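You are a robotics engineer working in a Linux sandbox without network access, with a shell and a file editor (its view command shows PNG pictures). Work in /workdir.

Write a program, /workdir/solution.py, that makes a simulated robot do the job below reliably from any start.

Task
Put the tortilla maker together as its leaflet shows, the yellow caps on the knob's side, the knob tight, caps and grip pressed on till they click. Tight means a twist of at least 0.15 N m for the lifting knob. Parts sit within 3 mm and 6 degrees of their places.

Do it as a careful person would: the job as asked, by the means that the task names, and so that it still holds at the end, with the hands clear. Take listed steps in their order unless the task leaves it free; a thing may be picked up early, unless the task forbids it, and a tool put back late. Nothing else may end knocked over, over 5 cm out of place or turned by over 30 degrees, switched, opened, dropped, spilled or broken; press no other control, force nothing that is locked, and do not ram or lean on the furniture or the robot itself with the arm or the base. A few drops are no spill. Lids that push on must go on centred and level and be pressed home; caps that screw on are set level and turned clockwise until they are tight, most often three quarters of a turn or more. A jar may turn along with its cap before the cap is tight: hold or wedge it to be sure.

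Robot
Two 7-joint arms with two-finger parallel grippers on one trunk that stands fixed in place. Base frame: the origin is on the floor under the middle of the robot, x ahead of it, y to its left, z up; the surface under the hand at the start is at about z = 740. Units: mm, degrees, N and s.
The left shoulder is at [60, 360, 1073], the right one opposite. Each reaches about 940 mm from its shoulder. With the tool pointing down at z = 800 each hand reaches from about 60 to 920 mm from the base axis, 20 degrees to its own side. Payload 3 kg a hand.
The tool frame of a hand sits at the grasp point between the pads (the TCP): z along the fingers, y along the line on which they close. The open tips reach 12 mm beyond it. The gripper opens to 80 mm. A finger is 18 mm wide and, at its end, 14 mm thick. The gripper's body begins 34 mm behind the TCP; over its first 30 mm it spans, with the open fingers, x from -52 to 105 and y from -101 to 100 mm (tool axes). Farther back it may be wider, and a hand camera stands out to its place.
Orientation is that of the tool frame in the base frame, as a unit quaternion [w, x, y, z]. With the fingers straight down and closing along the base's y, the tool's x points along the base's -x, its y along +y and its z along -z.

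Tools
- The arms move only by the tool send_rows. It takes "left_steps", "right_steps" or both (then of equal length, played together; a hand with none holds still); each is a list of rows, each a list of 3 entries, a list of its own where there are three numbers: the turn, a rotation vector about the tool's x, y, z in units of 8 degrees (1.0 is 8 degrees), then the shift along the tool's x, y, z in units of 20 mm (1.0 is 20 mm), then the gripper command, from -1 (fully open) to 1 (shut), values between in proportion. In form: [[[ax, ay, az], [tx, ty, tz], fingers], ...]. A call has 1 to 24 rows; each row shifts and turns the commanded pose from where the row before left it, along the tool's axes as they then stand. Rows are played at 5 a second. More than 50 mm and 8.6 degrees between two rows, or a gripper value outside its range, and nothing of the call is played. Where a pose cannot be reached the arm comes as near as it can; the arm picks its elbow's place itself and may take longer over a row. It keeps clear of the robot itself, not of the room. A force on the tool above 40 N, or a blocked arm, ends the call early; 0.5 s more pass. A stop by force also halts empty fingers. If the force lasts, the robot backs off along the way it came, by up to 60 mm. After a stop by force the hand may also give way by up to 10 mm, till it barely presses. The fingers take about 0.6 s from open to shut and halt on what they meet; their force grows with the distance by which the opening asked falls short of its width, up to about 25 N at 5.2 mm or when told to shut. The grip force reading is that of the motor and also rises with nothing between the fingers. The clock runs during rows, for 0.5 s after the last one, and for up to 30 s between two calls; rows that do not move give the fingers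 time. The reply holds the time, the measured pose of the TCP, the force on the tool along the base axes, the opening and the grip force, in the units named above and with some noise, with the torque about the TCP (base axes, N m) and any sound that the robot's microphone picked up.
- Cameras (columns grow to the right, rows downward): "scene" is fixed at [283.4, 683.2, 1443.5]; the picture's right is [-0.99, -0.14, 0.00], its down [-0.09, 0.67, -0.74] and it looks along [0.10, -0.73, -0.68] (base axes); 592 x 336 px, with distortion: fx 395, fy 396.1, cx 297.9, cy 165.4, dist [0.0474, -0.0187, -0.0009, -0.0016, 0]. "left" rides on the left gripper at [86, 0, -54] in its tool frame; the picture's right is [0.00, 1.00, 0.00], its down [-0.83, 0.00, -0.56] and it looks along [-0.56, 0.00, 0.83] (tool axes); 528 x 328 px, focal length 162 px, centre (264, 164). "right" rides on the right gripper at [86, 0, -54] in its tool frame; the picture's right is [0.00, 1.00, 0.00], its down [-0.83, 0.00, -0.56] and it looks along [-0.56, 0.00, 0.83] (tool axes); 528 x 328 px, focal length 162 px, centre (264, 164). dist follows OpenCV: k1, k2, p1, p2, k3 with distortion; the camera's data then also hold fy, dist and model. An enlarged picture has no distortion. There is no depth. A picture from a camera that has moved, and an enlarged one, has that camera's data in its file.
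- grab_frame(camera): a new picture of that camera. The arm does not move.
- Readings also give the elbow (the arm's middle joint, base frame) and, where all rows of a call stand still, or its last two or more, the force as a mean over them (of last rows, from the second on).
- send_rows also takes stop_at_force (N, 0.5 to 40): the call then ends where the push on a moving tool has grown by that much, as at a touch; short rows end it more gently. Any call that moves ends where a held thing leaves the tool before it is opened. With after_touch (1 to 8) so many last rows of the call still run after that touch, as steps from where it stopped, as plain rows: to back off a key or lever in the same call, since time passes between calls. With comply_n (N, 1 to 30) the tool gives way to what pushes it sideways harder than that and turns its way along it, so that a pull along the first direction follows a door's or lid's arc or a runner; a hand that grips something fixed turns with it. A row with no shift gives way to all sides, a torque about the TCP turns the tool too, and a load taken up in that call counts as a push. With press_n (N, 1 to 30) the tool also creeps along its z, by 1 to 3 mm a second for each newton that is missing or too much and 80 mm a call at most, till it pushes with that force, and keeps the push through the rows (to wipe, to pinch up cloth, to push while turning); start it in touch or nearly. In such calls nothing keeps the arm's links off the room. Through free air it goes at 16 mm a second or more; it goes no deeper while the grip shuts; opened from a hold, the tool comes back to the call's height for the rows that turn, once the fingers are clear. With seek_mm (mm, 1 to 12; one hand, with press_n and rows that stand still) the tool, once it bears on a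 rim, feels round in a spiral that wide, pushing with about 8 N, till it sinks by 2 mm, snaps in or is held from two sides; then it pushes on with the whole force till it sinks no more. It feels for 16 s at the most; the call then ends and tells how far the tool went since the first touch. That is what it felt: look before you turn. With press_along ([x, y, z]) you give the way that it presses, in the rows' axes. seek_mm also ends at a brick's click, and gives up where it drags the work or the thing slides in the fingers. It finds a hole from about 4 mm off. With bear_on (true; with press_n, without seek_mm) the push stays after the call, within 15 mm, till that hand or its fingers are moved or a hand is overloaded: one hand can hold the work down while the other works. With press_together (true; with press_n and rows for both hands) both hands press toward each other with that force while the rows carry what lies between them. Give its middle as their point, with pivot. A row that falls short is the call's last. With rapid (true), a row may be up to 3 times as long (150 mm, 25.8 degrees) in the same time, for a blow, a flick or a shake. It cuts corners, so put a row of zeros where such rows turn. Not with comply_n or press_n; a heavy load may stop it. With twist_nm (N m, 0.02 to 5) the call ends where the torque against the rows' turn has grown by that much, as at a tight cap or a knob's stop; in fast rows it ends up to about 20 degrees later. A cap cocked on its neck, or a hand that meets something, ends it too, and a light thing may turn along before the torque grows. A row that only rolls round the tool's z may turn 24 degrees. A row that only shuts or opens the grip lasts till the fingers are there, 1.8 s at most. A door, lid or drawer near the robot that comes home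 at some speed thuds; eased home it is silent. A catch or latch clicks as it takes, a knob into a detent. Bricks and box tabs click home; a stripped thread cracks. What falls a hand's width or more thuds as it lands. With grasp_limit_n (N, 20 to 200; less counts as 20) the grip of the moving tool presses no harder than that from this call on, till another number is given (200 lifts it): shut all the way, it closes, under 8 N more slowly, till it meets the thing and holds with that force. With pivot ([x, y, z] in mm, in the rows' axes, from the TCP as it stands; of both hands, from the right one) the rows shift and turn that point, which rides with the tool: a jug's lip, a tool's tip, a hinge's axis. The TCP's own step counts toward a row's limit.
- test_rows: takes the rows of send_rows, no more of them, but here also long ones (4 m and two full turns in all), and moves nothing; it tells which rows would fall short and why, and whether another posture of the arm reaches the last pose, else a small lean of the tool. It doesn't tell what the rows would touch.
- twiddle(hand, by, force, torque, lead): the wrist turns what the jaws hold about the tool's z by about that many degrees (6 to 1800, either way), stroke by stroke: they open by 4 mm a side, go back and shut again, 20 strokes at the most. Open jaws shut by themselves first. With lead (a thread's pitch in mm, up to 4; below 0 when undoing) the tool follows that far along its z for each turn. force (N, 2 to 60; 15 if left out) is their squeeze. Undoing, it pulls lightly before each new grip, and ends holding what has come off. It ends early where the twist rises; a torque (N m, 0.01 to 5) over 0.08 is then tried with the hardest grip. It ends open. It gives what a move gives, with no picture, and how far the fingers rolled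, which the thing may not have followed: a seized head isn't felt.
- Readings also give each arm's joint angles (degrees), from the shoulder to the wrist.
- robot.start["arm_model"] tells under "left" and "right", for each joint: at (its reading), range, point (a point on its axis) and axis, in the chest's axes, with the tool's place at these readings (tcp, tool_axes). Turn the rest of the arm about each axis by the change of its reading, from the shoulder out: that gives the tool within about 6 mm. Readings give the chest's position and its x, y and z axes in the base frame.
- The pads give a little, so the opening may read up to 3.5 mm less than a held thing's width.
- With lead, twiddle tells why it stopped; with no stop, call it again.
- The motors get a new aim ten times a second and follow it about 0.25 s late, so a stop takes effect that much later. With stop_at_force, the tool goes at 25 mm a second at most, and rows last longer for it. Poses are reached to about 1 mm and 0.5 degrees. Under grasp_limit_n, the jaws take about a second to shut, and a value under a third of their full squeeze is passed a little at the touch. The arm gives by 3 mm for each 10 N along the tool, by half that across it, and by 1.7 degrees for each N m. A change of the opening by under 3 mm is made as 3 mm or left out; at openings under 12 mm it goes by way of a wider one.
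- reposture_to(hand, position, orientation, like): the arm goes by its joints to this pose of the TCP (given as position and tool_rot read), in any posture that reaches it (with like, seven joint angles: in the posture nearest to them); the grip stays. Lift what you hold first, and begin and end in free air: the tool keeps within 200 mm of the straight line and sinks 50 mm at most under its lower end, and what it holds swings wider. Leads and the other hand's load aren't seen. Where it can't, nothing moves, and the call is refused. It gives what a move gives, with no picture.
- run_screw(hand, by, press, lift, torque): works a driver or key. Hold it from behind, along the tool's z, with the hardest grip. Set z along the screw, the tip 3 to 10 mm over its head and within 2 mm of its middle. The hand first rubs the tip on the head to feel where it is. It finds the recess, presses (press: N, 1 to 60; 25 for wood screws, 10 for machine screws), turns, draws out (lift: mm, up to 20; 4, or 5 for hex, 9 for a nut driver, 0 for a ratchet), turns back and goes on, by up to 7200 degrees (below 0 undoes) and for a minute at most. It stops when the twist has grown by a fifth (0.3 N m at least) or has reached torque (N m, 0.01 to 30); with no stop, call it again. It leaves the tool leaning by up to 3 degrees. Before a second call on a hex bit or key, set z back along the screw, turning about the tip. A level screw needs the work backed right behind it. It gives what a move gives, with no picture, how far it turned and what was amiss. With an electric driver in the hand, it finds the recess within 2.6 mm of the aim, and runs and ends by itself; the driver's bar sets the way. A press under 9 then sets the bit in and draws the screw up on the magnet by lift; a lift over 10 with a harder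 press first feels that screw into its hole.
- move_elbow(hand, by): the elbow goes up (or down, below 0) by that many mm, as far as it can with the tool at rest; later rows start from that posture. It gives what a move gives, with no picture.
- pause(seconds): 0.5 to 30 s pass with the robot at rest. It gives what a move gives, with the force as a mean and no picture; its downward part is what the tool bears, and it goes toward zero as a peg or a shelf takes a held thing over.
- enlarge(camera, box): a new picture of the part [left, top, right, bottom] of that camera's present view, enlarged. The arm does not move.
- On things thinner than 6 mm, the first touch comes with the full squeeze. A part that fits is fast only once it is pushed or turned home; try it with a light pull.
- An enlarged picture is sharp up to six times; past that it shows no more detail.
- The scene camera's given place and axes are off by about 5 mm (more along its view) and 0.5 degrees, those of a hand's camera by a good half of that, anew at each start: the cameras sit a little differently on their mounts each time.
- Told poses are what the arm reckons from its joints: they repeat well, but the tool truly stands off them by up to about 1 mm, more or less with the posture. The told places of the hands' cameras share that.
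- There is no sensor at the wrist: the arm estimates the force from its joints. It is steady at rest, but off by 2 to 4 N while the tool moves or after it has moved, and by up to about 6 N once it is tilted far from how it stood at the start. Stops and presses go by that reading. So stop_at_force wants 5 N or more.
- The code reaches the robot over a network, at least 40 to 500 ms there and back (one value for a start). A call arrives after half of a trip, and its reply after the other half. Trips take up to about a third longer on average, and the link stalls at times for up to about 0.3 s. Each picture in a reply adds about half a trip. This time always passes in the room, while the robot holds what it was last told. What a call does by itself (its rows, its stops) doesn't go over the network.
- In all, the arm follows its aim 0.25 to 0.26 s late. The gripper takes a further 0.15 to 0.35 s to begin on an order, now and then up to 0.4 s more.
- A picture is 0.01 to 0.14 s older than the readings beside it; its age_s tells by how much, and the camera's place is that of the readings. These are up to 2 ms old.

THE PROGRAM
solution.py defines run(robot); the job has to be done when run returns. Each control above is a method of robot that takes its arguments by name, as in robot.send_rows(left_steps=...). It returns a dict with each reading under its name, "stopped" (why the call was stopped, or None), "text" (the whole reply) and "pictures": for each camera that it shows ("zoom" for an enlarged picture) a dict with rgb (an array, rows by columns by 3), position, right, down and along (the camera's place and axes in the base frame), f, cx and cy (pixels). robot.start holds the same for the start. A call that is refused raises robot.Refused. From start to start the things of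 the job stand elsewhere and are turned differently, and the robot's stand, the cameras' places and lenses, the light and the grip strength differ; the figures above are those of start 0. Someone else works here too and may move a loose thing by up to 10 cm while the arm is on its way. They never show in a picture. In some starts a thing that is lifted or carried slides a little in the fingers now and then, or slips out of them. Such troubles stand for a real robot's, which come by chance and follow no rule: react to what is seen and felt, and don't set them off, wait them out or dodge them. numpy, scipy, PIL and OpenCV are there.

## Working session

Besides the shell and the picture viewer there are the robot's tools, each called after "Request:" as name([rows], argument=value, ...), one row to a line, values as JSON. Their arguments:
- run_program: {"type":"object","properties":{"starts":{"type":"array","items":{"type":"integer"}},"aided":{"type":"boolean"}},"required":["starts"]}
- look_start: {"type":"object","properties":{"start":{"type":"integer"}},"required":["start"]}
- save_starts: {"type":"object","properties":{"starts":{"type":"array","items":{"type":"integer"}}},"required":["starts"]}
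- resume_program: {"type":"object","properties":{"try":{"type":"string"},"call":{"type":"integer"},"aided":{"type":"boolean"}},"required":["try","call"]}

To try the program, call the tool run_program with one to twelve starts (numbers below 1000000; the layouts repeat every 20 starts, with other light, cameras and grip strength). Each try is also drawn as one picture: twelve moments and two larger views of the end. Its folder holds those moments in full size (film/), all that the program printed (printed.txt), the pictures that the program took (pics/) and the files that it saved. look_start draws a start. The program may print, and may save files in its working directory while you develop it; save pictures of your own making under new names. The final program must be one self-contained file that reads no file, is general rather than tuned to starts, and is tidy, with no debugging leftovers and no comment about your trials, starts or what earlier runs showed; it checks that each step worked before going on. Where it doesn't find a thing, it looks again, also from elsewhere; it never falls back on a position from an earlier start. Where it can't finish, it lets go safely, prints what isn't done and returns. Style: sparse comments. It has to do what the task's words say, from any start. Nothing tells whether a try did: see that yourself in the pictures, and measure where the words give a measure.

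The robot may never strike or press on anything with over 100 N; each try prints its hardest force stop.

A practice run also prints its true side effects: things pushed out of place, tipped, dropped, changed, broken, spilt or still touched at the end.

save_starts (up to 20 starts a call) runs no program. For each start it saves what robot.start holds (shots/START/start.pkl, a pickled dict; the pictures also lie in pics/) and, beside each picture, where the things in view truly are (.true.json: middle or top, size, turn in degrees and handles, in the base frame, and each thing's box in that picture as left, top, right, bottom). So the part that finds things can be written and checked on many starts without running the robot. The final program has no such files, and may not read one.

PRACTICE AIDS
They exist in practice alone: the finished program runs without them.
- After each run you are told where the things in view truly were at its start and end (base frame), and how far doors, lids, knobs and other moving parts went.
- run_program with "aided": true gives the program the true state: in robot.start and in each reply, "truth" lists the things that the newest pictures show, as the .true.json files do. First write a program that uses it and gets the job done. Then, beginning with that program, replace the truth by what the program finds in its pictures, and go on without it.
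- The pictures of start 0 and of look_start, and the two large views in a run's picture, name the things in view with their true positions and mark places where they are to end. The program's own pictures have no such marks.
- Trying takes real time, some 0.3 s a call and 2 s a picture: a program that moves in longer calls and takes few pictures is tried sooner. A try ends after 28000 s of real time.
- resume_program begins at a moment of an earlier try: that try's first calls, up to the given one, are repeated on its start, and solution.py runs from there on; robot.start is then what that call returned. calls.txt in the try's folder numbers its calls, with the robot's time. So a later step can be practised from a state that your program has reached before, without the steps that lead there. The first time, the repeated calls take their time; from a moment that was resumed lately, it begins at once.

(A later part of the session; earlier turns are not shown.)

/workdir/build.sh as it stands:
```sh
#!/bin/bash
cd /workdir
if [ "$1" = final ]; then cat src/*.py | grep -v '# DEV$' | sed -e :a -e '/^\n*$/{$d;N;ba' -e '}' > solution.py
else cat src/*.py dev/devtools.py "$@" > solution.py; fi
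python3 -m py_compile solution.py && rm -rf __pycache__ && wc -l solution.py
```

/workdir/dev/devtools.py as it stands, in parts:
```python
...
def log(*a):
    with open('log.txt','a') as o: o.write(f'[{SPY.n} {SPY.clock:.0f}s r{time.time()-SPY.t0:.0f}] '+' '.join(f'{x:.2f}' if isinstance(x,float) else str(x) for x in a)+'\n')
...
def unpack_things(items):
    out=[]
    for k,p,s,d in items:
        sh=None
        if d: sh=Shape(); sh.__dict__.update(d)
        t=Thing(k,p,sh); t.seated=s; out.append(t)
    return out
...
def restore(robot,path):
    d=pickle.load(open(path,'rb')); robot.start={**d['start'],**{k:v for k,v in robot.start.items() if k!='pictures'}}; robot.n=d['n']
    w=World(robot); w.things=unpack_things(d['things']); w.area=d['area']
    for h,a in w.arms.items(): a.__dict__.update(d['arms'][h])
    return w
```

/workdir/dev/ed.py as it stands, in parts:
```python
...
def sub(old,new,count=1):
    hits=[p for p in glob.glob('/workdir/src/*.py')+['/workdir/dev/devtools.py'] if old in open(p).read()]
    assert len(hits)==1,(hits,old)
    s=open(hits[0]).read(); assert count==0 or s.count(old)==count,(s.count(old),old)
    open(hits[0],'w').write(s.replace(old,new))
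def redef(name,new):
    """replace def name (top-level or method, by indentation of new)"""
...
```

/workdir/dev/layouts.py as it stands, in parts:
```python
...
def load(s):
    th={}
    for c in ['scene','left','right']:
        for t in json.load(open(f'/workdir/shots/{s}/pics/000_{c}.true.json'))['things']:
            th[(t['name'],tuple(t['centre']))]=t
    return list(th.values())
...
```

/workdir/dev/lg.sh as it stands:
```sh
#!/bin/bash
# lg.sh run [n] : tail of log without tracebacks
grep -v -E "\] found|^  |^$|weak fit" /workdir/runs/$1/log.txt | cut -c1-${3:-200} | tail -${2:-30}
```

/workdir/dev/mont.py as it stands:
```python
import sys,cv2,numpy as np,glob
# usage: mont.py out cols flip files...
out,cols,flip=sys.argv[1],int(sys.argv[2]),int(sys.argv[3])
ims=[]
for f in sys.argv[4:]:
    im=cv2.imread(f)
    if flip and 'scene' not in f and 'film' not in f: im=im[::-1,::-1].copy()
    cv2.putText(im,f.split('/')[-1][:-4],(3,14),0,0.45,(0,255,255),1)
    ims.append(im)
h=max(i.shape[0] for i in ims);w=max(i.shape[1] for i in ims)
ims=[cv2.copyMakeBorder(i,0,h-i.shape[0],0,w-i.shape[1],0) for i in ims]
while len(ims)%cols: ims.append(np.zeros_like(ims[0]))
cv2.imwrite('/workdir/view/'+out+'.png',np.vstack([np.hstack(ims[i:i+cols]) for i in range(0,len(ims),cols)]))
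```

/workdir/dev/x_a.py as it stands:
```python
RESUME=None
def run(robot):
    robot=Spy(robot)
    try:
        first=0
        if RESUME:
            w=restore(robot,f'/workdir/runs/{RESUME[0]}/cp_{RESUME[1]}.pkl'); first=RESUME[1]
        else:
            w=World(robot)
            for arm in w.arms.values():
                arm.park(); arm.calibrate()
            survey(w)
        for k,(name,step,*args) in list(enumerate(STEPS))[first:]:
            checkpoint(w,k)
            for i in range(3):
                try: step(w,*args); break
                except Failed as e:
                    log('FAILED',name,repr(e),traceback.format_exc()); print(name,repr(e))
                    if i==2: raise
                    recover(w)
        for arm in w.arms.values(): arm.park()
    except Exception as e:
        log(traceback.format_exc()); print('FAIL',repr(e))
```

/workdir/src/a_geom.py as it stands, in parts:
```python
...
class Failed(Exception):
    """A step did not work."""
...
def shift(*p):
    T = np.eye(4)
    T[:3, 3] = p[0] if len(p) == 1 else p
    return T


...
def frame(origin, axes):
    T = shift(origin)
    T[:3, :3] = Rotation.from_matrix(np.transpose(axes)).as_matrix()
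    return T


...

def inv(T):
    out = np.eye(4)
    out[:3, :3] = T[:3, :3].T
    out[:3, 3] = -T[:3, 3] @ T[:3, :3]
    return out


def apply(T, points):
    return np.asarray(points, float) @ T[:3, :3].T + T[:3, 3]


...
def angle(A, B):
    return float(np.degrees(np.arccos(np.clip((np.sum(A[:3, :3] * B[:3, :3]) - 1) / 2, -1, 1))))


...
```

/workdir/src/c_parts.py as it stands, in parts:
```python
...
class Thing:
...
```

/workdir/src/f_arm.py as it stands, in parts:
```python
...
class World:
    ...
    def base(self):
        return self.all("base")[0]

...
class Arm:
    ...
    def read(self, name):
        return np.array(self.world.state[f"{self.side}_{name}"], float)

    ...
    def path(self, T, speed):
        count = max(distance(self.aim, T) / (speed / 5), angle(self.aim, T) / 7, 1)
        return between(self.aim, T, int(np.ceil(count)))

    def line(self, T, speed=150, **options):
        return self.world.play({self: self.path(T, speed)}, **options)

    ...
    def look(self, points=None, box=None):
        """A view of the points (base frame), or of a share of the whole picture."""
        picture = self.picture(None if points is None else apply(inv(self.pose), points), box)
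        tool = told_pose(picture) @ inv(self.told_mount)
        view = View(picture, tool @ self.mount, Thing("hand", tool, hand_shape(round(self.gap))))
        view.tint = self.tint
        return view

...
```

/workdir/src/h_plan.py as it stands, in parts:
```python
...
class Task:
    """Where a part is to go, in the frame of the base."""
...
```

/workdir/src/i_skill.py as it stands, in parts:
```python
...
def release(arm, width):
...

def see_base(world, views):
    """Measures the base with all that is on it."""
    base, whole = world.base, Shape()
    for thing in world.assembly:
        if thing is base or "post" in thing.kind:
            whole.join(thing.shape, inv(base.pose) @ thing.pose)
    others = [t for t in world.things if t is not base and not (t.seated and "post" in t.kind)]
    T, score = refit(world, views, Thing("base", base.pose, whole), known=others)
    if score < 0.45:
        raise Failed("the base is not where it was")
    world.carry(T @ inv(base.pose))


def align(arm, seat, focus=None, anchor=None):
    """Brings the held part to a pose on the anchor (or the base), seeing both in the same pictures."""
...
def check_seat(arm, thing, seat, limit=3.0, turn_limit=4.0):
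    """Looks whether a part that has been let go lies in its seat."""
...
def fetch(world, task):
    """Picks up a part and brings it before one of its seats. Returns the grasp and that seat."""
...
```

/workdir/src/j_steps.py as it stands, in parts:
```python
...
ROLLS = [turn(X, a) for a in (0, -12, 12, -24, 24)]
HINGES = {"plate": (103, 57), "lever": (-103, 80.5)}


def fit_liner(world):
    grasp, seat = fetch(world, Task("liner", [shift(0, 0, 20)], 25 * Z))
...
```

```bash
cd /workdir && dev/lg.sh 012_start9 62 260; ls runs/012_start9 | tail -50 | tr '\n' ' '
```

```text
[134 135s r169] closed 19.90 31.4 [-1.9  3.7  2.4]
[144 144s r193] align short post daim [ -0.22   0.14 -16.85] [-0.03  0.13 -0.01] lag [-0.11 -0.41 -0.03] hold [-26.24   0.01  50.26] base [ 751.33 -105.33  739.37] [ -0.24   0.23 -90.48]
[149 146s r200] align short post daim [-0.23 -0.05 -0.05] [-0.    0.02 -0.01] lag [ 0.31 -0.25 -0.09] hold [-26.25   0.02  50.24] base [ 751.05 -105.36  739.38] [ -0.26   0.25 -90.49]
[151 150s r209] advance [ -0.  -0. -23.] moved [  0.7  -0.1 -20.3] left 2.70 [-4.7  0.   5.3] False
[157 155s r215] check short post 0.85 [ 0.13  0.26 -1.02] [-2.11 -0.29 -0.25]
[157 155s r215] CHECKPOINT 3
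[157 155s r220] take tall post right [528.4   36.88 785.48] 1.80 [127.28 127.28  -0.  ]
[164 169s r229] closed 19.90 30.8 [-2.3  1.1  2.4]
[173 177s r242] align tall post daim [ -0.68  -0.34 -16.84] [ 0.17 -0.   -0.05] lag [0.21 0.27 0.15] hold [-0.1  -0.05 81.23] base [ 750.76 -105.53  738.68] [ -0.09   0.2  -90.45]
[178 180s r247] align tall post daim [-0.12 -0.19 -0.38] [ 0.07 -0.02 -0.05] lag [ 0.19  0.01 -0.11] hold [ 0.26 -0.01 81.03] base [ 751.05 -105.73  738.56] [ -0.03   0.24 -90.5 ]
[180 184s r254] advance [ -0.  -0. -23.] moved [  0.   -0.5 -20.5] left 2.50 [-2.5  0.2  7.5] False
[186 188s r259] check tall post 0.88 [ 0.27 -0.74 -0.8 ] [-0.36 -0.39 -0.1 ]
[186 188s r259] CHECKPOINT 4
[186 188s r261] take tall post left [645.81 327.49 783.69] 2.43 [-180.    0.    0.]
[195 204s r271] closed 30.00 31.7 [ 0.2  1.7 -2.1]
[204 210s r281] align tall post daim [  0.38   0.19 -14.8 ] [-0.14  0.12  0.23] lag [ 0.16 -0.14 -0.49] hold [-0.4  -0.01 81.17] base [ 750.98 -105.37  739.66] [ -0.26   0.24 -90.26]
[209 212s r285] align tall post daim [ 0.14  0.16 -0.14] [-0.01  0.03  0.  ] lag [-0.12  0.27  0.21] hold [-0.47  0.02 81.04] base [ 751.1  -105.28  739.6 ] [ -0.29   0.26 -90.26]
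[211 217s r292] advance [ -0.  -0. -23.] moved [  0.   -0.4 -20.8] left 2.20 [-2.5  0.7  1.7] False
[217 221s r297] check tall post 0.96 [ 0.48 -0.12 -0.84] [-0.4  -0.03  0.19]
[217 221s r297] CHECKPOINT 5
[217 221s r299] take tall post right [ 648.1  -130.99  792.92] 1.33 [-180.    0.    0.]
[226 236s r309] closed 30.00 31.2 [-2.  -0.3  0.4]
[228 242s r329] advance [-121.01   -0.     -0.  ] moved [-117.    -1.4    1.4] left 4.01 [ 3.7 -0.8 -0.6] False
[233 247s r335] CHECKPOINT 6
[233 247s r335] take plate left [764.79 115.6  762.13] 2.77 [127.28 127.28  -0.  ]
[242 261s r345] closed 30.00 31.0 [-1.   1.  -1.9]
[252 268s r356] align plate daim [ 0.01  0.24 -7.42] [-0.09  0.07  0.26] lag [-0.29 -0.16  0.15] hold [-2.68  0.22 36.12] base [ 638.11 -108.45  739.71] [  0.21   0.09 -91.81]
[257 271s r360] align plate daim [ 0.04 -0.03 -0.18] [-0.02  0.05 -0.09] lag [-0.2  -0.7   0.27] hold [-2.68  0.21 36.15] base [ 638.1  -108.47  739.51] [  0.2   0.1 -91.9]
[259 275s r365] advance [ -0.  -0. -74.] moved [ -0.4   0.5 -74. ] left 0.00 [-0.5  3.1 -6.8] False
[263 276s r368] align plate daim [-0.01  0.48  0.28] [-0.14  0.07 -0.03] lag [-0.64 -0.17  0.55] hold [-2.59  0.26 36.24] base [ 638.04 -108.43  739.7 ] [  0.11   0.   -91.88]
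[265 279s r372] advance [-0. -0. -8.] moved [ 0.4  0.3 -7.6] left 0.40 [-1.4  2.3 -1.6] False
[271 283s r376] check plate 0.93 [-1.08 -0.27 -0.47] [-0.19  0.2   0.04]
[271 283s r376] CHECKPOINT 7
[271 283s r377] take pin right [ 578.65 -310.3   754.04] 7.38 [  0. 180.   0.]
[280 298s r387] closed 16.60 30.6 [-0.6 -0.1  2.3]
[290 306s r400] align pin daim [  0.57 -10.05  -1.75] [-0.14  0.24 -0.41] lag [-0.05 -0.4  -0.28] hold [ 7.49 -0.06  4.93] base [ 637.55 -110.66  738.78] [ -0.2    0.07 -92.25]
[295 309s r403] align pin daim [-0.28  1.    0.35] [-0.1   0.13  0.12] lag [ 0.07 -0.25 -0.43] hold [ 7.63 -0.04  4.84] base [ 637.33 -109.68  739.48] [ -0.3    0.09 -92.19]
[297 312s r407] advance [ -0.76 -19.99   0.05] moved [ -0.7 -19.8   1. ] left 0.19 [-1.7  0.1 -0.7] False
[298 312s r407] base moved [-0.11  0.02 -0.33]
[299 315s r413] advance [ -0.8  -19.98   0.04] moved [ -0.8 -19.6  -0.6] left 0.38 [-2.2  1.8  0.3] False
[300 315s r413] base moved [0.19 1.41 1.18]
[301 318s r420] advance [ -0.94 -24.98   0.06] moved [ -1.5 -25.5   0.4] left -0.54 [-0.3 -0.6 -0.1] False
[302 318s r421] base moved [-0.25 -1.09 -0.73]
[303 321s r429] advance [ -1.02 -26.98   0.05] moved [ -1.  -26.1   0.3] left 0.88 [-0.4  0.1 -0.6] False
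[304 321s r430] base moved [ 0.18 -0.01  0.01]
[310 325s r437] check pin 0.97 [-1.62  0.41 -0.13] [-0.28  0.84 -0.1 ]
[310 325s r437] CHECKPOINT 8
[310 325s r486] take knob right [ 833.74 -429.86  752.26] 7.53 [ 46.59 173.87  -0.  ]
[316 364s r505] gone ['knob']
[316 364s r505] FAILED the knob Failed('something has been moved') Traceback (most recent call last):
<run_path>.Failed: something has been moved
[370 404s r574] take knob right [ 794.74 -498.02  752.13] 7.53 [173.87  46.59  -0.  ]
[378 444s r594] closed 26.80 31.1 [-2.8 -0.4  0.5]
[387 451s r605] align knob daim [  1.61   0.25 -13.4 ] [ 0.12  0.28 -0.03] lag [-0.73  0.1   0.34] hold [ 0.49 -0.01 25.95] base [ 637.61 -109.73  739.28] [ -0.2   -0.26 -91.81]
[392 454s r609] align knob daim [-1.12 -0.16  0.34] [ 0.15 -0.01 -0.08] lag [-0.24  0.05  0.34] hold [ 0.51  0.01 26.06] base [ 637.24 -110.09  739.14] [ -0.15  -0.42 -91.95]
[393 455s r610] FAILED the knob Failed('the right arm did not arrive (None)') Traceback (most recent call last):
<run_path>.Failed: the right arm did not arrive (None)
[393 455s r610] Traceback (most recent call last):
<run_path>.Failed: the right arm did not arrive (None)
During handling of the above exception, another exception occurred:
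Traceback (most recent call last):
<run_path>.Failed: still holding
fit_0204_057_base.jpg fit_0209_058_tall .jpg fit_0209_059_tall .jpg fit_0209_060_base.jpg fit_0217_061_base.jpg fit_0217_062_tall .jpg fit_0223_063_tall .jpg fit_0223_064_tall .jpg fit_0233_065_base.jpg fit_0239_066_plate.jpg fit_0239_067_plate.jpg fit_0245_068_plate.jpg fit_0252_069_plate.jpg fit_0252_070_base.jpg fit_0257_071_plate.jpg fit_0257_072_base.jpg fit_0263_073_plate.jpg fit_0263_074_base.jpg fit_0271_075_base.jpg fit_0271_076_plate.jpg fit_0277_077_pin.jpg fit_0283_078_pin.jpg fit_0290_079_pin.jpg fit_0290_080_base.jpg fit_0295_081_pin.jpg fit_0295_082_base.jpg fit_0298_083_base.jpg fit_0300_084_base.jpg fit_0302_085_base.jpg fit_0304_086_base.jpg fit_0310_087_base.jpg fit_0310_088_pin.jpg fit_0375_089_knob.jpg fit_0381_090_knob.jpg fit_0381_091_knob.jpg fit_0387_092_knob.jpg fit_0387_093_knob.jpg fit_0387_094_base.jpg fit_0387_095_plate.jpg fit_0392_096_knob.jpg fit_0392_097_knob.jpg fit_0392_098_base.jpg fit_0392_099_plate.jpg log.txt pics printed.txt raw.txt solution.py views_370.pkl views_64.pkl 
```

```bash
cd /workdir && tail -62 runs/012_start9/raw.txt | grep -v -E "^left_|chest" | cut -c1-400; echo; dev/lg.sh 012_start13 60 260 | tail -15
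```

```text
right_position: [586.1, -161.4, 826.5]
right_tool_rot: [-0.001, -0.244, 0.97, -0.001]
right_force: [-1.0, -1.5, 0.7]
right_wrist_torque: [0.05, -0.09, 0.11]
right_finger_gap: 26.8
right_grasp_force: 30.6
right_joint angles: [20.9, 25.3, -0.2, 124.3, 0.0, 30.5, -7.5]
right_elbow: [256.0, -284.9, 1323.2]
right joints allow a turn about the tool's z of: [160.0, -240.0]
#389 send_rows {}
clock: 453.9
right_position: [586.0, -161.3, 826.5]
right_tool_rot: [-0.001, -0.244, 0.97, -0.001]
right_force: [-1.0, -1.5, 0.6]
right_mean force: [-0.97, -1.44, 0.6]
right_wrist_torque: [0.05, -0.09, 0.12]
right_finger_gap: 26.8
right_grasp_force: 31.3
right_joint angles: [20.9, 25.3, -0.2, 124.3, 0.0, 30.5, -7.5]
right_elbow: [256.0, -284.9, 1323.2]
right joints allow a turn about the tool's z of: [160.0, -240.0]
#390 enlarge {'camera': 'right', 'box': [127, 57, 486, 280]}
1.47 times; it has an f, cx and cy of its own
#391 enlarge {'camera': 'right', 'box': [211, 181, 315, 246]}
5.05 times; it has an f, cx and cy of its own
#392 enlarge {'camera': 'right', 'box': [207, 161, 315, 228]}
4.89 times; it has an f, cx and cy of its own
#393 send_rows {'stop_at_force': 10}
clock: 455.3
right_position: [585.3, -161.7, 826.4]
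right_tool_rot: [-0.001, -0.244, 0.97, -0.001]
right_force: [-1.2, -2.1, 0.0]
right_wrist_torque: [0.17, -0.1, 0.1]
right_finger_gap: 26.8
right_grasp_force: 30.6
right_joint angles: [20.9, 25.2, -0.2, 124.5, 0.0, 30.4, -7.5]
right_elbow: [256.0, -286.2, 1324.0]
right joints allow a turn about the tool's z of: [160.0, -240.0]

[279 305s r364] base moved [ 0.22  0.04 -0.13]
[280 308s r371] advance [  1.54 -26.96   0.01] moved [  2.  -26.4  -0.2] left 0.53 [0.5 1.9 0.2] False
[281 308s r373] base moved [-0.05 -0.03  0.  ]
[287 313s r378] check pin 0.93 [-21.12  -0.03  -0.5 ] [ 0.21 -1.09 -1.12]
[287 313s r378] FAILED the plate's pin Failed('the pin is not in its place') Traceback (most recent call last):
<run_path>.Failed: the pin is not in its place
[341 354s r415] take pin left [670.91 -79.18 796.26] 5.59 [  0. 180.   0.]
[349 368s r424] closed 16.50 38.8 [0. 1. 1.]
[352 370s r430] FAILED the plate's pin Failed('the pin does not sit in the fingers as it should') Traceback (most recent call last):
<run_path>.Failed: the pin does not sit in the fingers as it should
[352 370s r430] Traceback (most recent call last):
<run_path>.Failed: the pin does not sit in the fingers as it should
During handling of the above exception, another exception occurred:
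Traceback (most recent call last):
<run_path>.Failed: still holding
```

```bash
cd /workdir && ls runs/012_start4/fit_028* runs/012_start4/fit_029*; python3 dev/mont.py a 1 0 runs/012_start4/fit_0287_*base* runs/012_start9/fit_0392_099_plate.jpg; python3 dev/mont.py b 2 0 runs/012_start4/fit_029*
```

```text
runs/012_start4/fit_0282_078_pin.jpg
runs/012_start4/fit_0282_079_base.jpg
runs/012_start4/fit_0287_080_pin.jpg
runs/012_start4/fit_0287_081_base.jpg
runs/012_start4/fit_0290_082_base.jpg
runs/012_start4/fit_0292_083_base.jpg
runs/012_start4/fit_0294_084_base.jpg
runs/012_start4/fit_0296_085_base.jpg
```

View /workdir/view/a.png

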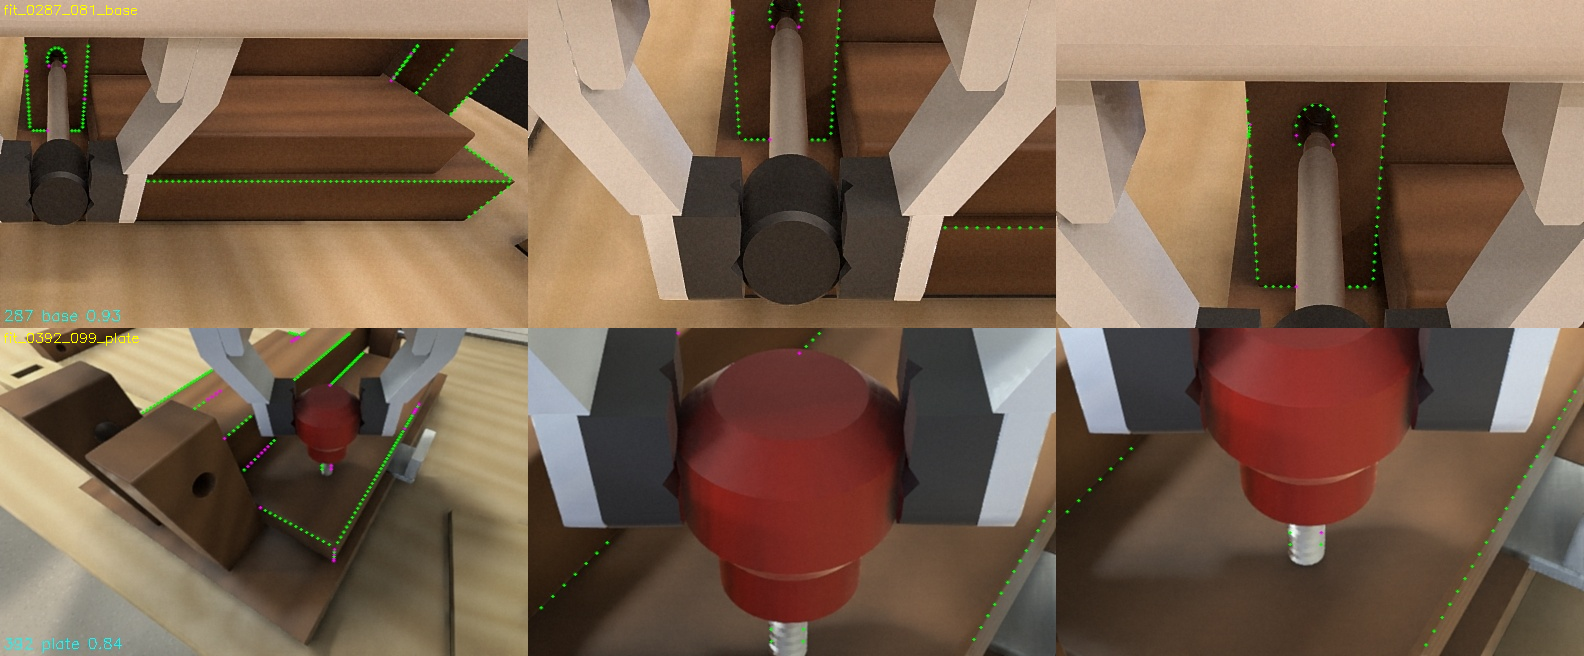

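View /workdir/view/b.png

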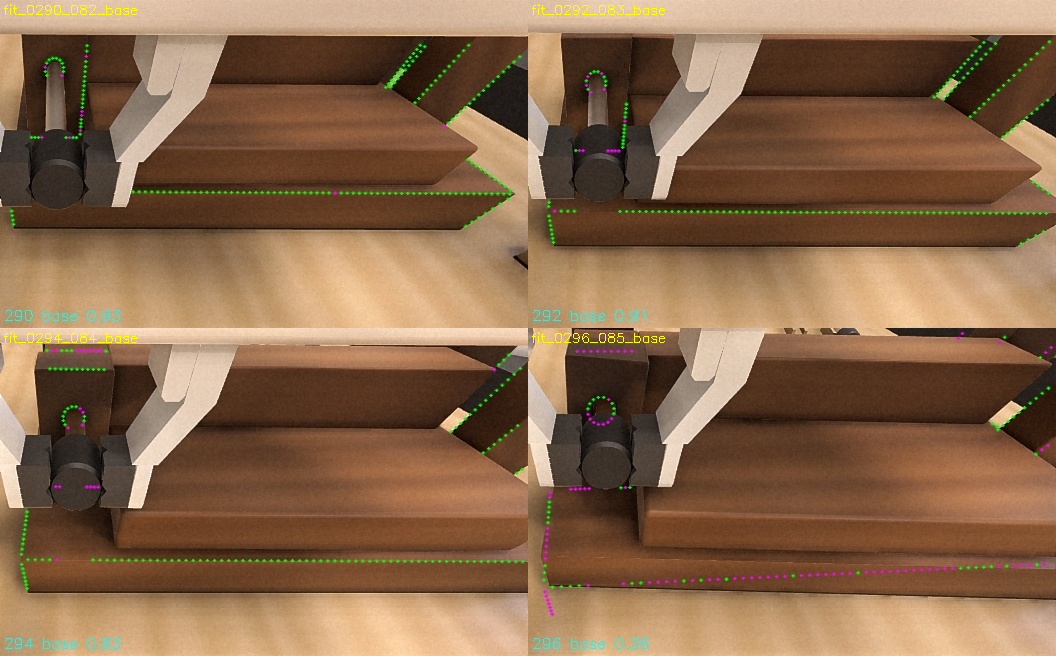

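```bash
cd /workdir && python3 - <<'E'
import pickle,numpy as np
for k in (3,6,7,8):
    d=pickle.load(open(f'runs/012_start9/cp_{k}.pkl','rb'))
    for kind,p,s,_ in d['things']:
        if kind=='base': print(k,np.abs(p[:3,:3]@p[:3,:3].T-np.eye(3)).max())
E
ls runs/005_start0/pics | wc -l; ls runs/005_start0/pics | head -80 | tr '\n' ' '; cat dev/mont.py; ls runs/012_start4/fit_026* runs/012_start4/fit_027*
```

```text
3 4.4612091798512665e-12
6 9.729824834714407e-09
7 7.887036098663813e-07
8 0.0017256825253119112
80
000_left.json 000_left.png 000_right.json 000_right.png 000_scene.json 000_scene.png 005_zoom.json 005_zoom.png 006_zoom.json 006_zoom.png 007_zoom.json 007_zoom.png 008_zoom.json 008_zoom.png 011_zoom.json 011_zoom.png 012_zoom.json 012_zoom.png 016_zoom.json 016_zoom.png 017_zoom.json 017_zoom.png 018_zoom.json 018_zoom.png 019_zoom.json 019_zoom.png 020_zoom.json 020_zoom.png 023_zoom.json 023_zoom.png 024_zoom.json 024_zoom.png 025_zoom.json 025_zoom.png 026_zoom.json 026_zoom.png 028_zoom.json 028_zoom.png 029_zoom.json 029_zoom.png 032_zoom.json 032_zoom.png 033_zoom.json 033_zoom.png 034_zoom.json 034_zoom.png 035_zoom.json 035_zoom.png 036_zoom.json 036_zoom.png 037_zoom.json 037_zoom.png 042_zoom.json 042_zoom.png 043_zoom.json 043_zoom.png 044_zoom.json 044_zoom.png 045_zoom.json 045_zoom.png 046_zoom.json 046_zoom.png 050_zoom.json 050_zoom.png 051_zoom.json 051_zoom.png 052_zoom.json 052_zoom.png 056_zoom.json 056_zoom.png 057_zoom.json 057_zoom.png 058_zoom.json 058_zoom.png 059_zoom.json 059_zoom.png 060_zoom.json 060_zoom.png 061_zoom.json 061_zoom.png import sys,cv2,numpy as np,glob
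# usage: mont.py out cols flip files...
out,cols,flip=sys.argv[1],int(sys.argv[2]),int(sys.argv[3])
ims=[]
for f in sys.argv[4:]:
    im=cv2.imread(f)
    if flip and 'scene' not in f and 'film' not in f: im=im[::-1,::-1].copy()
    cv2.putText(im,f.split('/')[-1][:-4],(3,14),0,0.45,(0,255,255),1)
    ims.append(im)
h=max(i.shape[0] for i in ims);w=max(i.shape[1] for i in ims)
ims=[cv2.copyMakeBorder(i,0,h-i.shape[0],0,w-i.shape[1],0) for i in ims]
while len(ims)%cols: ims.append(np.zeros_like(ims[0]))
cv2.imwrite('/workdir/view/'+out+'.png',np.vstack([np.hstack(ims[i:i+cols]) for i in range(0,len(ims),cols)]))
runs/012_start4/fit_0263_074_base.jpg
runs/012_start4/fit_0263_075_plate.jpg
runs/012_start4/fit_0269_076_pin.jpg
runs/012_start4/fit_0275_077_pin.jpg
```

```bash
cd /workdir && python3 dev/mont.py a 3 1 runs/005_start0/pics/00[5-8]_zoom.png runs/005_start0/pics/01[12]_zoom.png runs/005_start0/pics/01[678]_zoom.png
```

```text
(no output)
```

View /workdir/view/a.png

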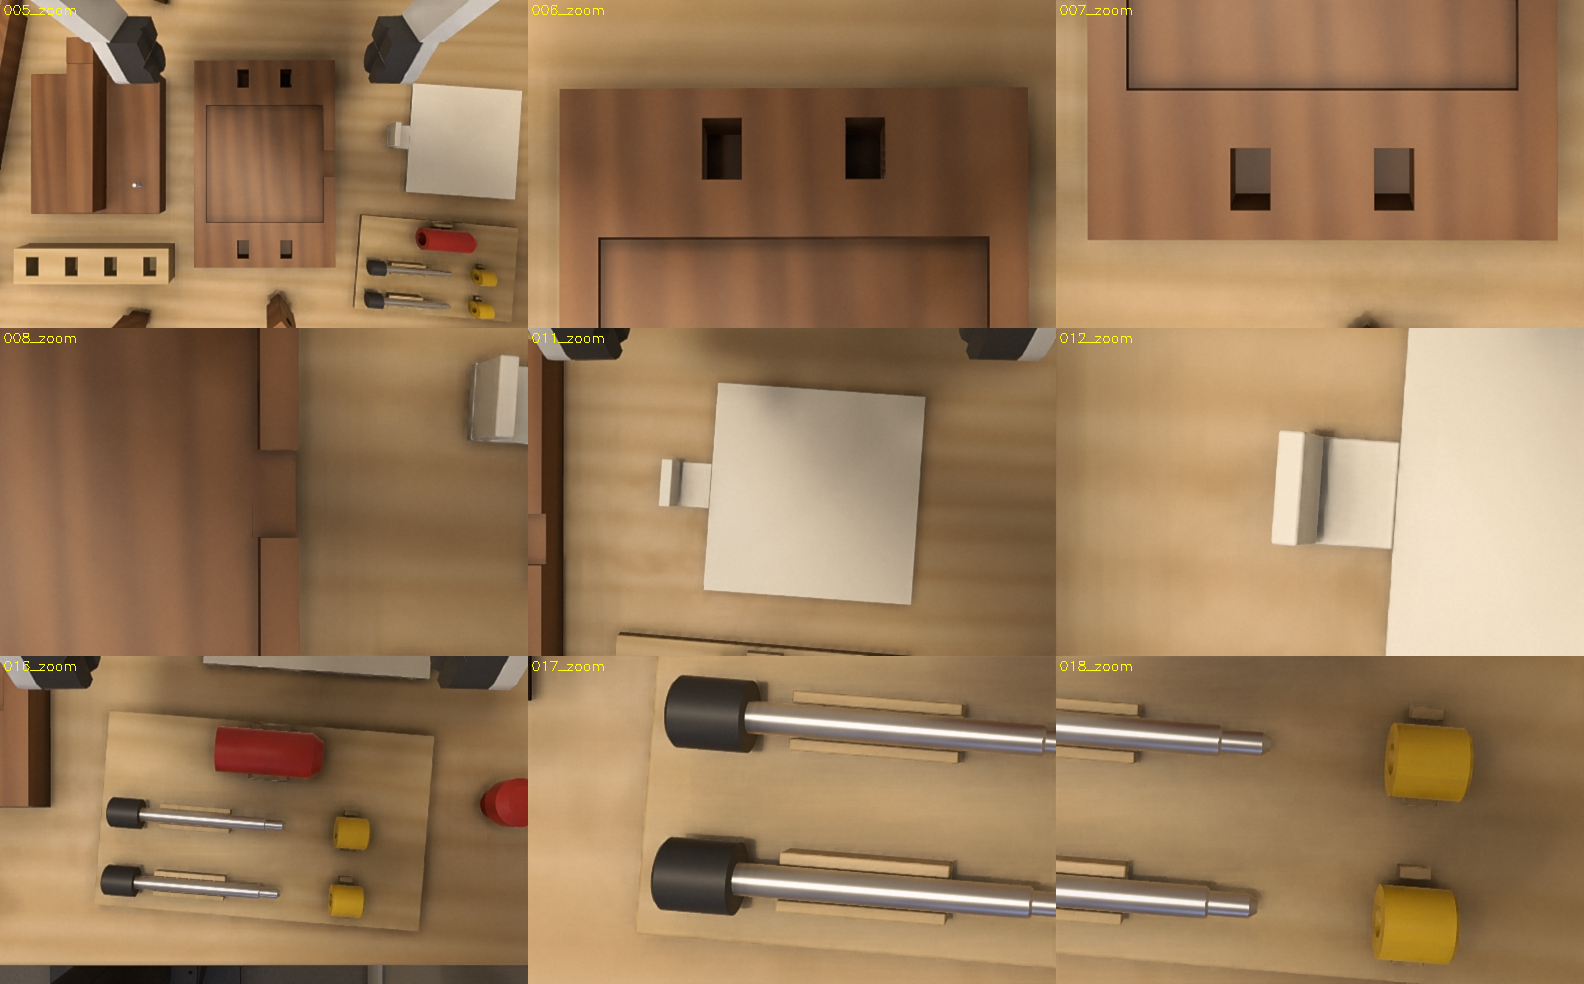

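```bash
cd /workdir && cat dev/ed.py; sed -n 260,266p runs/012_start4/calls.txt; cd dev && python3 - <<'E'
from ed import *
redef('inv','''def inv(T):
    return np.linalg.inv(T)
''')
sub('def see_base(world, views):','def see_base(world, views, sigma=(3, 3, 2, 0.3, 0.3, 3)):')
sub('Thing("base", base.pose, whole), known=others)','Thing("base", base.pose, whole), sigma, known=others)')
redef('fit_pin','''def thread_pin(arm, seat):
    """Feeds the pin past each rim that its tip or its shoulder can catch on, trying a little aside where it does."""
    world, centre = arm.world, np.zeros(3)

    def feed(out, aside, speed):
        arm.line(world.base.pose @ shift(out * X + aside) @ seat @ inv(arm.hold), speed, stop_at_force=6)
        f, st, b = arm.read("force"), bool(world.state["stopped"]), world.base.pose  # DEV
        see_base(world, [arm.look(world.base.points)], (3, 3, 0, 0, 0, 3))
        rel = inv(world.base.pose @ shift(seat[:3, 3])) @ arm.pose @ arm.hold  # DEV
        log("feed", out, aside[1:], "head", rel[:3, 3], "shoulder", apply(rel, 90 * X)[1:], "F", f @ b[:3, :3], st, "base", apply(inv(b) @ world.base.pose, seat[:3, 3]) - seat[:3, 3], angle(b, world.base.pose))  # DEV
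        return (inv(world.base.pose) @ arm.pose @ arm.hold)[0, 3] - seat[0, 3]

    for rim in RIMS:
        for k, aside in enumerate(centre + SPIRAL):
            if k:
                feed(out - 2.5, aside, 10)
            out = feed(rim + 3.5, aside, 8)
            if out > rim + 1.8:
                centre = 0.7 * aside
                break
        else:
            raise Failed("the pin does not go through")
    feed(0.5, centre, 10)


def fit_pin(world, hinge):
    y, z = HINGES[hinge]
    grasp, seat = fetch(world, Task("pin", [shift(-54, y, z) @ roll for roll in ROLLS], -100 * X))
    arm, thing = grasp.arm, grasp.arm.held
    align(arm, shift(-93 * X) @ seat, (103, 0, 0))
    thread_pin(arm, seat)
    release(arm, grasp.width)
    check_seat(arm, thing, seat)
''')
sub('''HINGES = {"plate": (103, 57), "lever": (-103, 80.5)}
''','''HINGES = {"plate": (103, 57), "lever": (-103, 80.5)}
RIMS = sorted(face - end for face in (-36, -15, 16) for end in (36.3, 49))
SPIRAL = np.array([0.3 * np.sqrt(k) * np.array([0, np.sin(2.4 * k), np.cos(2.4 * k)]) for k in range(18)])
''')
E
cd .. && sed -i 's/^RESUME=None/RESUME=RES()/' dev/x_a.py && cat >> dev/devtools.py <<'E'
def RES():
    return None
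def find_cp(robot):
    """the newest checkpoint whose stored readings match this start"""
    import glob
    if robot.start.get('clock',0)<1: return None
    key=np.r_[robot.start['left_position'],robot.start['right_position']]
    best=None
    for f in sorted(glob.glob('/workdir/runs/*/cp_*.pkl'),reverse=True):
        run,k=f.split('/')[-2],int(f.split('_')[-1][:-4])
        if (run,k) not in WANT: continue
        d=pickle.load(open(f,'rb'))
        e=np.abs(np.r_[d['arms']['left']['aim'][:3,3],d['arms']['right']['aim'][:3,3]]-key).max()
        if best is None or e<best[0]: best=(e,run,k)
    return best[1:]
E
python3 - <<'E'
import re
s=open('/workdir/dev/x_a.py').read()
s=s.replace("RESUME=RES()\n","WANT=eval(open('/workdir/dev/want.txt').read()) if os.path.exists('/workdir/dev/want.txt') else []\n").replace("        first=0\n","        first=0; RESUME=find_cp(robot)\n")
open('/workdir/dev/x_a.py','w').write(s)
s=open('/workdir/dev/devtools.py').read()
s=s.replace("def RES():\n    return None\n","").replace("t=Thing(k,p,sh); t.seated=s","t=Thing(k,frame(p[:3,3],p[:3,:3].T),sh); t.seated=s").replace("a.__dict__.update(d['arms'][h])","a.__dict__.update(d['arms'][h]); a.aim=frame(a.aim[:3,3],a.aim[:3,:3].T)")
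open('/workdir/dev/devtools.py','w').write(s)
E
echo "[('012_start4',7),('012_start13',7),('012_start9',8)]" > dev/want.txt; ./build.sh dev/x_a.py
```

```text
import glob,re
def sub(old,new,count=1):
    hits=[p for p in glob.glob('/workdir/src/*.py')+['/workdir/dev/devtools.py'] if old in open(p).read()]
    assert len(hits)==1,(hits,old)
    s=open(hits[0]).read(); assert count==0 or s.count(old)==count,(s.count(old),old)
    open(hits[0],'w').write(s.replace(old,new))
def redef(name,new):
    """replace def name (top-level or method, by indentation of new)"""
    ind=re.match(r' *',new.lstrip('\n')).group() if new.strip() else ('    ' if name.startswith('.') else '')
    name=name.lstrip('.')
    pat=re.compile(r'^'+ind+r'def '+name+r'\(.*\n(?:(?:'+ind+r' .*)?\n)*',re.M)
    hits=[p for p in glob.glob('/workdir/src/*.py') if pat.search(open(p).read())]
    assert len(hits)==1,(hits,name)
    s=open(hits[0]).read(); assert len(pat.findall(s))==1,name
    open(hits[0],'w').write(pat.sub(lambda m:(new.strip('\n')+m.group()[len(m.group().rstrip('\n')):]) if new.strip() else '',s))
260 275.6 s send_rows
261 276.4 s send_rows
262 276.5 s enlarge
263 276.7 s enlarge
264 282.4 s reposture_to
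265 283.9 s send_rows
266 287.2 s reposture_to
1752 solution.py
```

Request:
resume_program(try="012_start4", call=263)

```text
start 4: the program ran to its end; ended at 277 s after 0 calls; force stops 0; side effects: none; picture: runs/013_start4/film.png
truly, at the start (base frame, mm): tortilla maker base middle [537.0, -55.0, 752.0], turned -91.0 degrees; press liner middle [606.0, -281.0, 751.0], turned 0.0 degrees; short press post middle [377.0, -66.0, 773.0], turned 67.0 degrees; short press post middle [341.0, 308.0, 773.0], turned 114.0 degrees; tall press post middle [364.0, -18.0, 785.0], turned 12.0 degrees; tall press post middle [609.0, 403.0, 785.0], turned -69.0 degrees; pressing plate middle [540.0, 142.0, 762.0], turned -94.0 degrees; press lever middle [614.0, 280.0, 751.0], turned -82.0 degrees; hinge pin middle [382.0, -294.0, 755.0], turned -13.0 degrees; hinge pin middle [421.0, -304.0, 755.0], turned -13.0 degrees; lifting knob middle [614.0, -420.0, 754.0], turned 85.0 degrees; pin cap middle [359.0, -382.0, 755.0], turned -14.0 degrees; pin cap middle [398.0, -392.0, 755.0], turned -14.0 degrees; lever grip middle [452.0, -351.0, 759.0], turned -14.0 degrees; post holder middle [380.0, 147.0, 750.0], turned -90.0 degrees; pin rest middle [413.0, -342.0, 747.0], turned -104.0 degrees
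truly, at the end (base frame, mm): tortilla maker base middle [537.0, -55.0, 752.0], turned -91.0 degrees; press liner middle [538.0, -69.0, 771.0], turned -91.0 degrees; short press post middle [641.0, -30.0, 781.0], turned 89.0 degrees; short press post middle [640.0, -82.0, 781.0], turned 89.0 degrees; tall press post middle [435.0, -28.0, 793.0], turned -91.0 degrees; tall press post middle [434.0, -80.0, 793.0], turned -91.0 degrees; pressing plate middle [552.0, -55.0, 786.0], turned -91.0 degrees; press lever middle [614.0, 280.0, 751.0], turned -82.0 degrees; hinge pin middle [382.0, -294.0, 755.0], turned -13.0 degrees; hinge pin middle [421.0, -304.0, 755.0], turned -13.0 degrees; lifting knob middle [614.0, -420.0, 754.0], turned 85.0 degrees; pin cap middle [359.0, -382.0, 755.0], turned -14.0 degrees; pin cap middle [398.0, -392.0, 755.0], turned -14.0 degrees; lever grip middle [452.0, -351.0, 759.0], turned -14.0 degrees; post holder middle [380.0, 147.0, 750.0], turned -90.0 degrees; tortilla maker leaflet middle [837.0, -36.0, 873.0], turned -90.0 degrees
FAIL ValueError("invalid literal for int() with base 10: 'survey'")
```

Request:
resume_program(try="012_start13", call=248)

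```text
start 13: the program ran to its end; ended at 267 s after 0 calls; force stops 0; side effects: none; picture: runs/014_start13/film.png
truly, at the start (base frame, mm): tortilla maker base middle [570.0, -109.0, 752.0], turned -86.0 degrees; press liner middle [672.0, -357.0, 751.0], turned -173.0 degrees; short press post middle [396.0, -201.0, 773.0], turned 90.0 degrees; short press post middle [363.0, 20.0, 773.0], turned 53.0 degrees; tall press post middle [370.0, 88.0, 785.0], turned 15.0 degrees; tall press post middle [454.0, 257.0, 785.0], turned 114.0 degrees; pressing plate middle [643.0, 108.0, 762.0], turned -90.0 degrees; press lever middle [635.0, 269.0, 751.0], turned -102.0 degrees; hinge pin middle [420.0, -311.0, 755.0], turned 4.0 degrees; hinge pin middle [460.0, -308.0, 755.0], turned 4.0 degrees; lifting knob middle [472.0, -515.0, 754.0], turned 169.0 degrees; pin cap middle [425.0, -401.0, 755.0], turned 4.0 degrees; pin cap middle [465.0, -399.0, 755.0], turned 4.0 degrees; lever grip middle [503.0, -344.0, 759.0], turned 4.0 degrees; post holder middle [430.0, 97.0, 750.0], turned -90.0 degrees; pin rest middle [464.0, -347.0, 747.0], turned -86.0 degrees
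truly, at the end (base frame, mm): tortilla maker base middle [570.0, -109.0, 752.0], turned -86.0 degrees; press liner middle [570.0, -123.0, 771.0], turned -86.0 degrees; short press post middle [674.0, -128.0, 781.0], turned 94.0 degrees; short press post middle [671.0, -76.0, 781.0], turned -86.0 degrees; tall press post middle [468.0, -141.0, 793.0], turned -86.0 degrees; tall press post middle [465.0, -89.0, 793.0], turned 94.0 degrees; pressing plate middle [584.0, -107.0, 786.0], turned -86.0 degrees; press lever middle [635.0, 269.0, 751.0], turned -102.0 degrees; hinge pin middle [420.0, -311.0, 755.0], turned 4.0 degrees; hinge pin middle [460.0, -308.0, 755.0], turned 4.0 degrees; lifting knob middle [472.0, -515.0, 754.0], turned 169.0 degrees; pin cap middle [425.0, -401.0, 755.0], turned 4.0 degrees; pin cap middle [465.0, -399.0, 755.0], turned 4.0 degrees; lever grip middle [503.0, -344.0, 759.0], turned 4.0 degrees; post holder middle [430.0, 97.0, 750.0], turned -90.0 degrees; pin rest middle [464.0, -347.0, 747.0], turned -86.0 degrees
FAIL ValueError("invalid literal for int() with base 10: 'survey'")
```

```bash
cd /workdir && python3 - <<'E'
s=open('/workdir/dev/devtools.py').read()
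a=s.index("    for f in sorted(glob.glob('/workdir/runs/*/cp_*.pkl')"); b=s.index("        d=pickle.load(open(f,'rb'))\n        e=")
s=s[:a]+"    for run,k in WANT:\n        f=f'/workdir/runs/{run}/cp_{k}.pkl'\n"+s[b:]
open('/workdir/dev/devtools.py','w').write(s)
E
./build.sh dev/x_a.py
```

```text
1751 solution.py
```

Request:
resume_program(try="012_start13", call=248)

```text
start 13: the program ran to its end; ended at 610 s after 220 calls; force stops 0; side effects: tortilla knob is still touched; picture: runs/015_start13/film.png
truly, at the start (base frame, mm): tortilla maker base middle [570.0, -109.0, 752.0], turned -86.0 degrees; press liner middle [672.0, -357.0, 751.0], turned -173.0 degrees; short press post middle [396.0, -201.0, 773.0], turned 90.0 degrees; short press post middle [363.0, 20.0, 773.0], turned 53.0 degrees; tall press post middle [370.0, 88.0, 785.0], turned 15.0 degrees; tall press post middle [454.0, 257.0, 785.0], turned 114.0 degrees; pressing plate middle [643.0, 108.0, 762.0], turned -90.0 degrees; press lever middle [635.0, 269.0, 751.0], turned -102.0 degrees; hinge pin middle [420.0, -311.0, 755.0], turned 4.0 degrees; hinge pin middle [460.0, -308.0, 755.0], turned 4.0 degrees; lifting knob middle [472.0, -515.0, 754.0], turned 169.0 degrees; pin cap middle [425.0, -401.0, 755.0], turned 4.0 degrees; pin cap middle [465.0, -399.0, 755.0], turned 4.0 degrees; lever grip middle [503.0, -344.0, 759.0], turned 4.0 degrees; post holder middle [430.0, 97.0, 750.0], turned -90.0 degrees; pin rest middle [464.0, -347.0, 747.0], turned -86.0 degrees
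truly, at the end (base frame, mm): tortilla maker base middle [569.0, -107.0, 752.0], turned -87.0 degrees; press liner middle [570.0, -127.0, 789.0], turned -87.0 degrees; short press post middle [508.0, -316.0, 790.0], turned -22.0 degrees; short press post middle [554.0, -338.0, 786.0], turned 155.0 degrees; tall press post middle [467.0, -139.0, 793.0], turned -87.0 degrees; tall press post middle [464.0, -87.0, 793.0], turned 93.0 degrees; pressing plate middle [567.0, -247.0, 799.0], turned 156.0 degrees; press lever middle [635.0, 269.0, 751.0], turned -102.0 degrees; hinge pin middle [545.0, -334.0, 804.0], turned 81.0 degrees; hinge pin middle [457.0, -309.0, 755.0], turned 4.0 degrees; lifting knob middle [543.0, -166.0, 819.0], turned -107.0 degrees; pin cap middle [424.0, -402.0, 755.0], turned 4.0 degrees; pin cap middle [464.0, -399.0, 755.0], turned 4.0 degrees; lever grip middle [502.0, -359.0, 759.0], turned 0.0 degrees; pin rest middle [462.0, -347.0, 747.0], turned -86.0 degrees; post holder middle [430.0, 97.0, 750.0], turned -90.0 degrees
the knob Failed('the knob is not in its place')
the knob Failed('the knob does not hold still')
FAIL Failed('still holding')
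```

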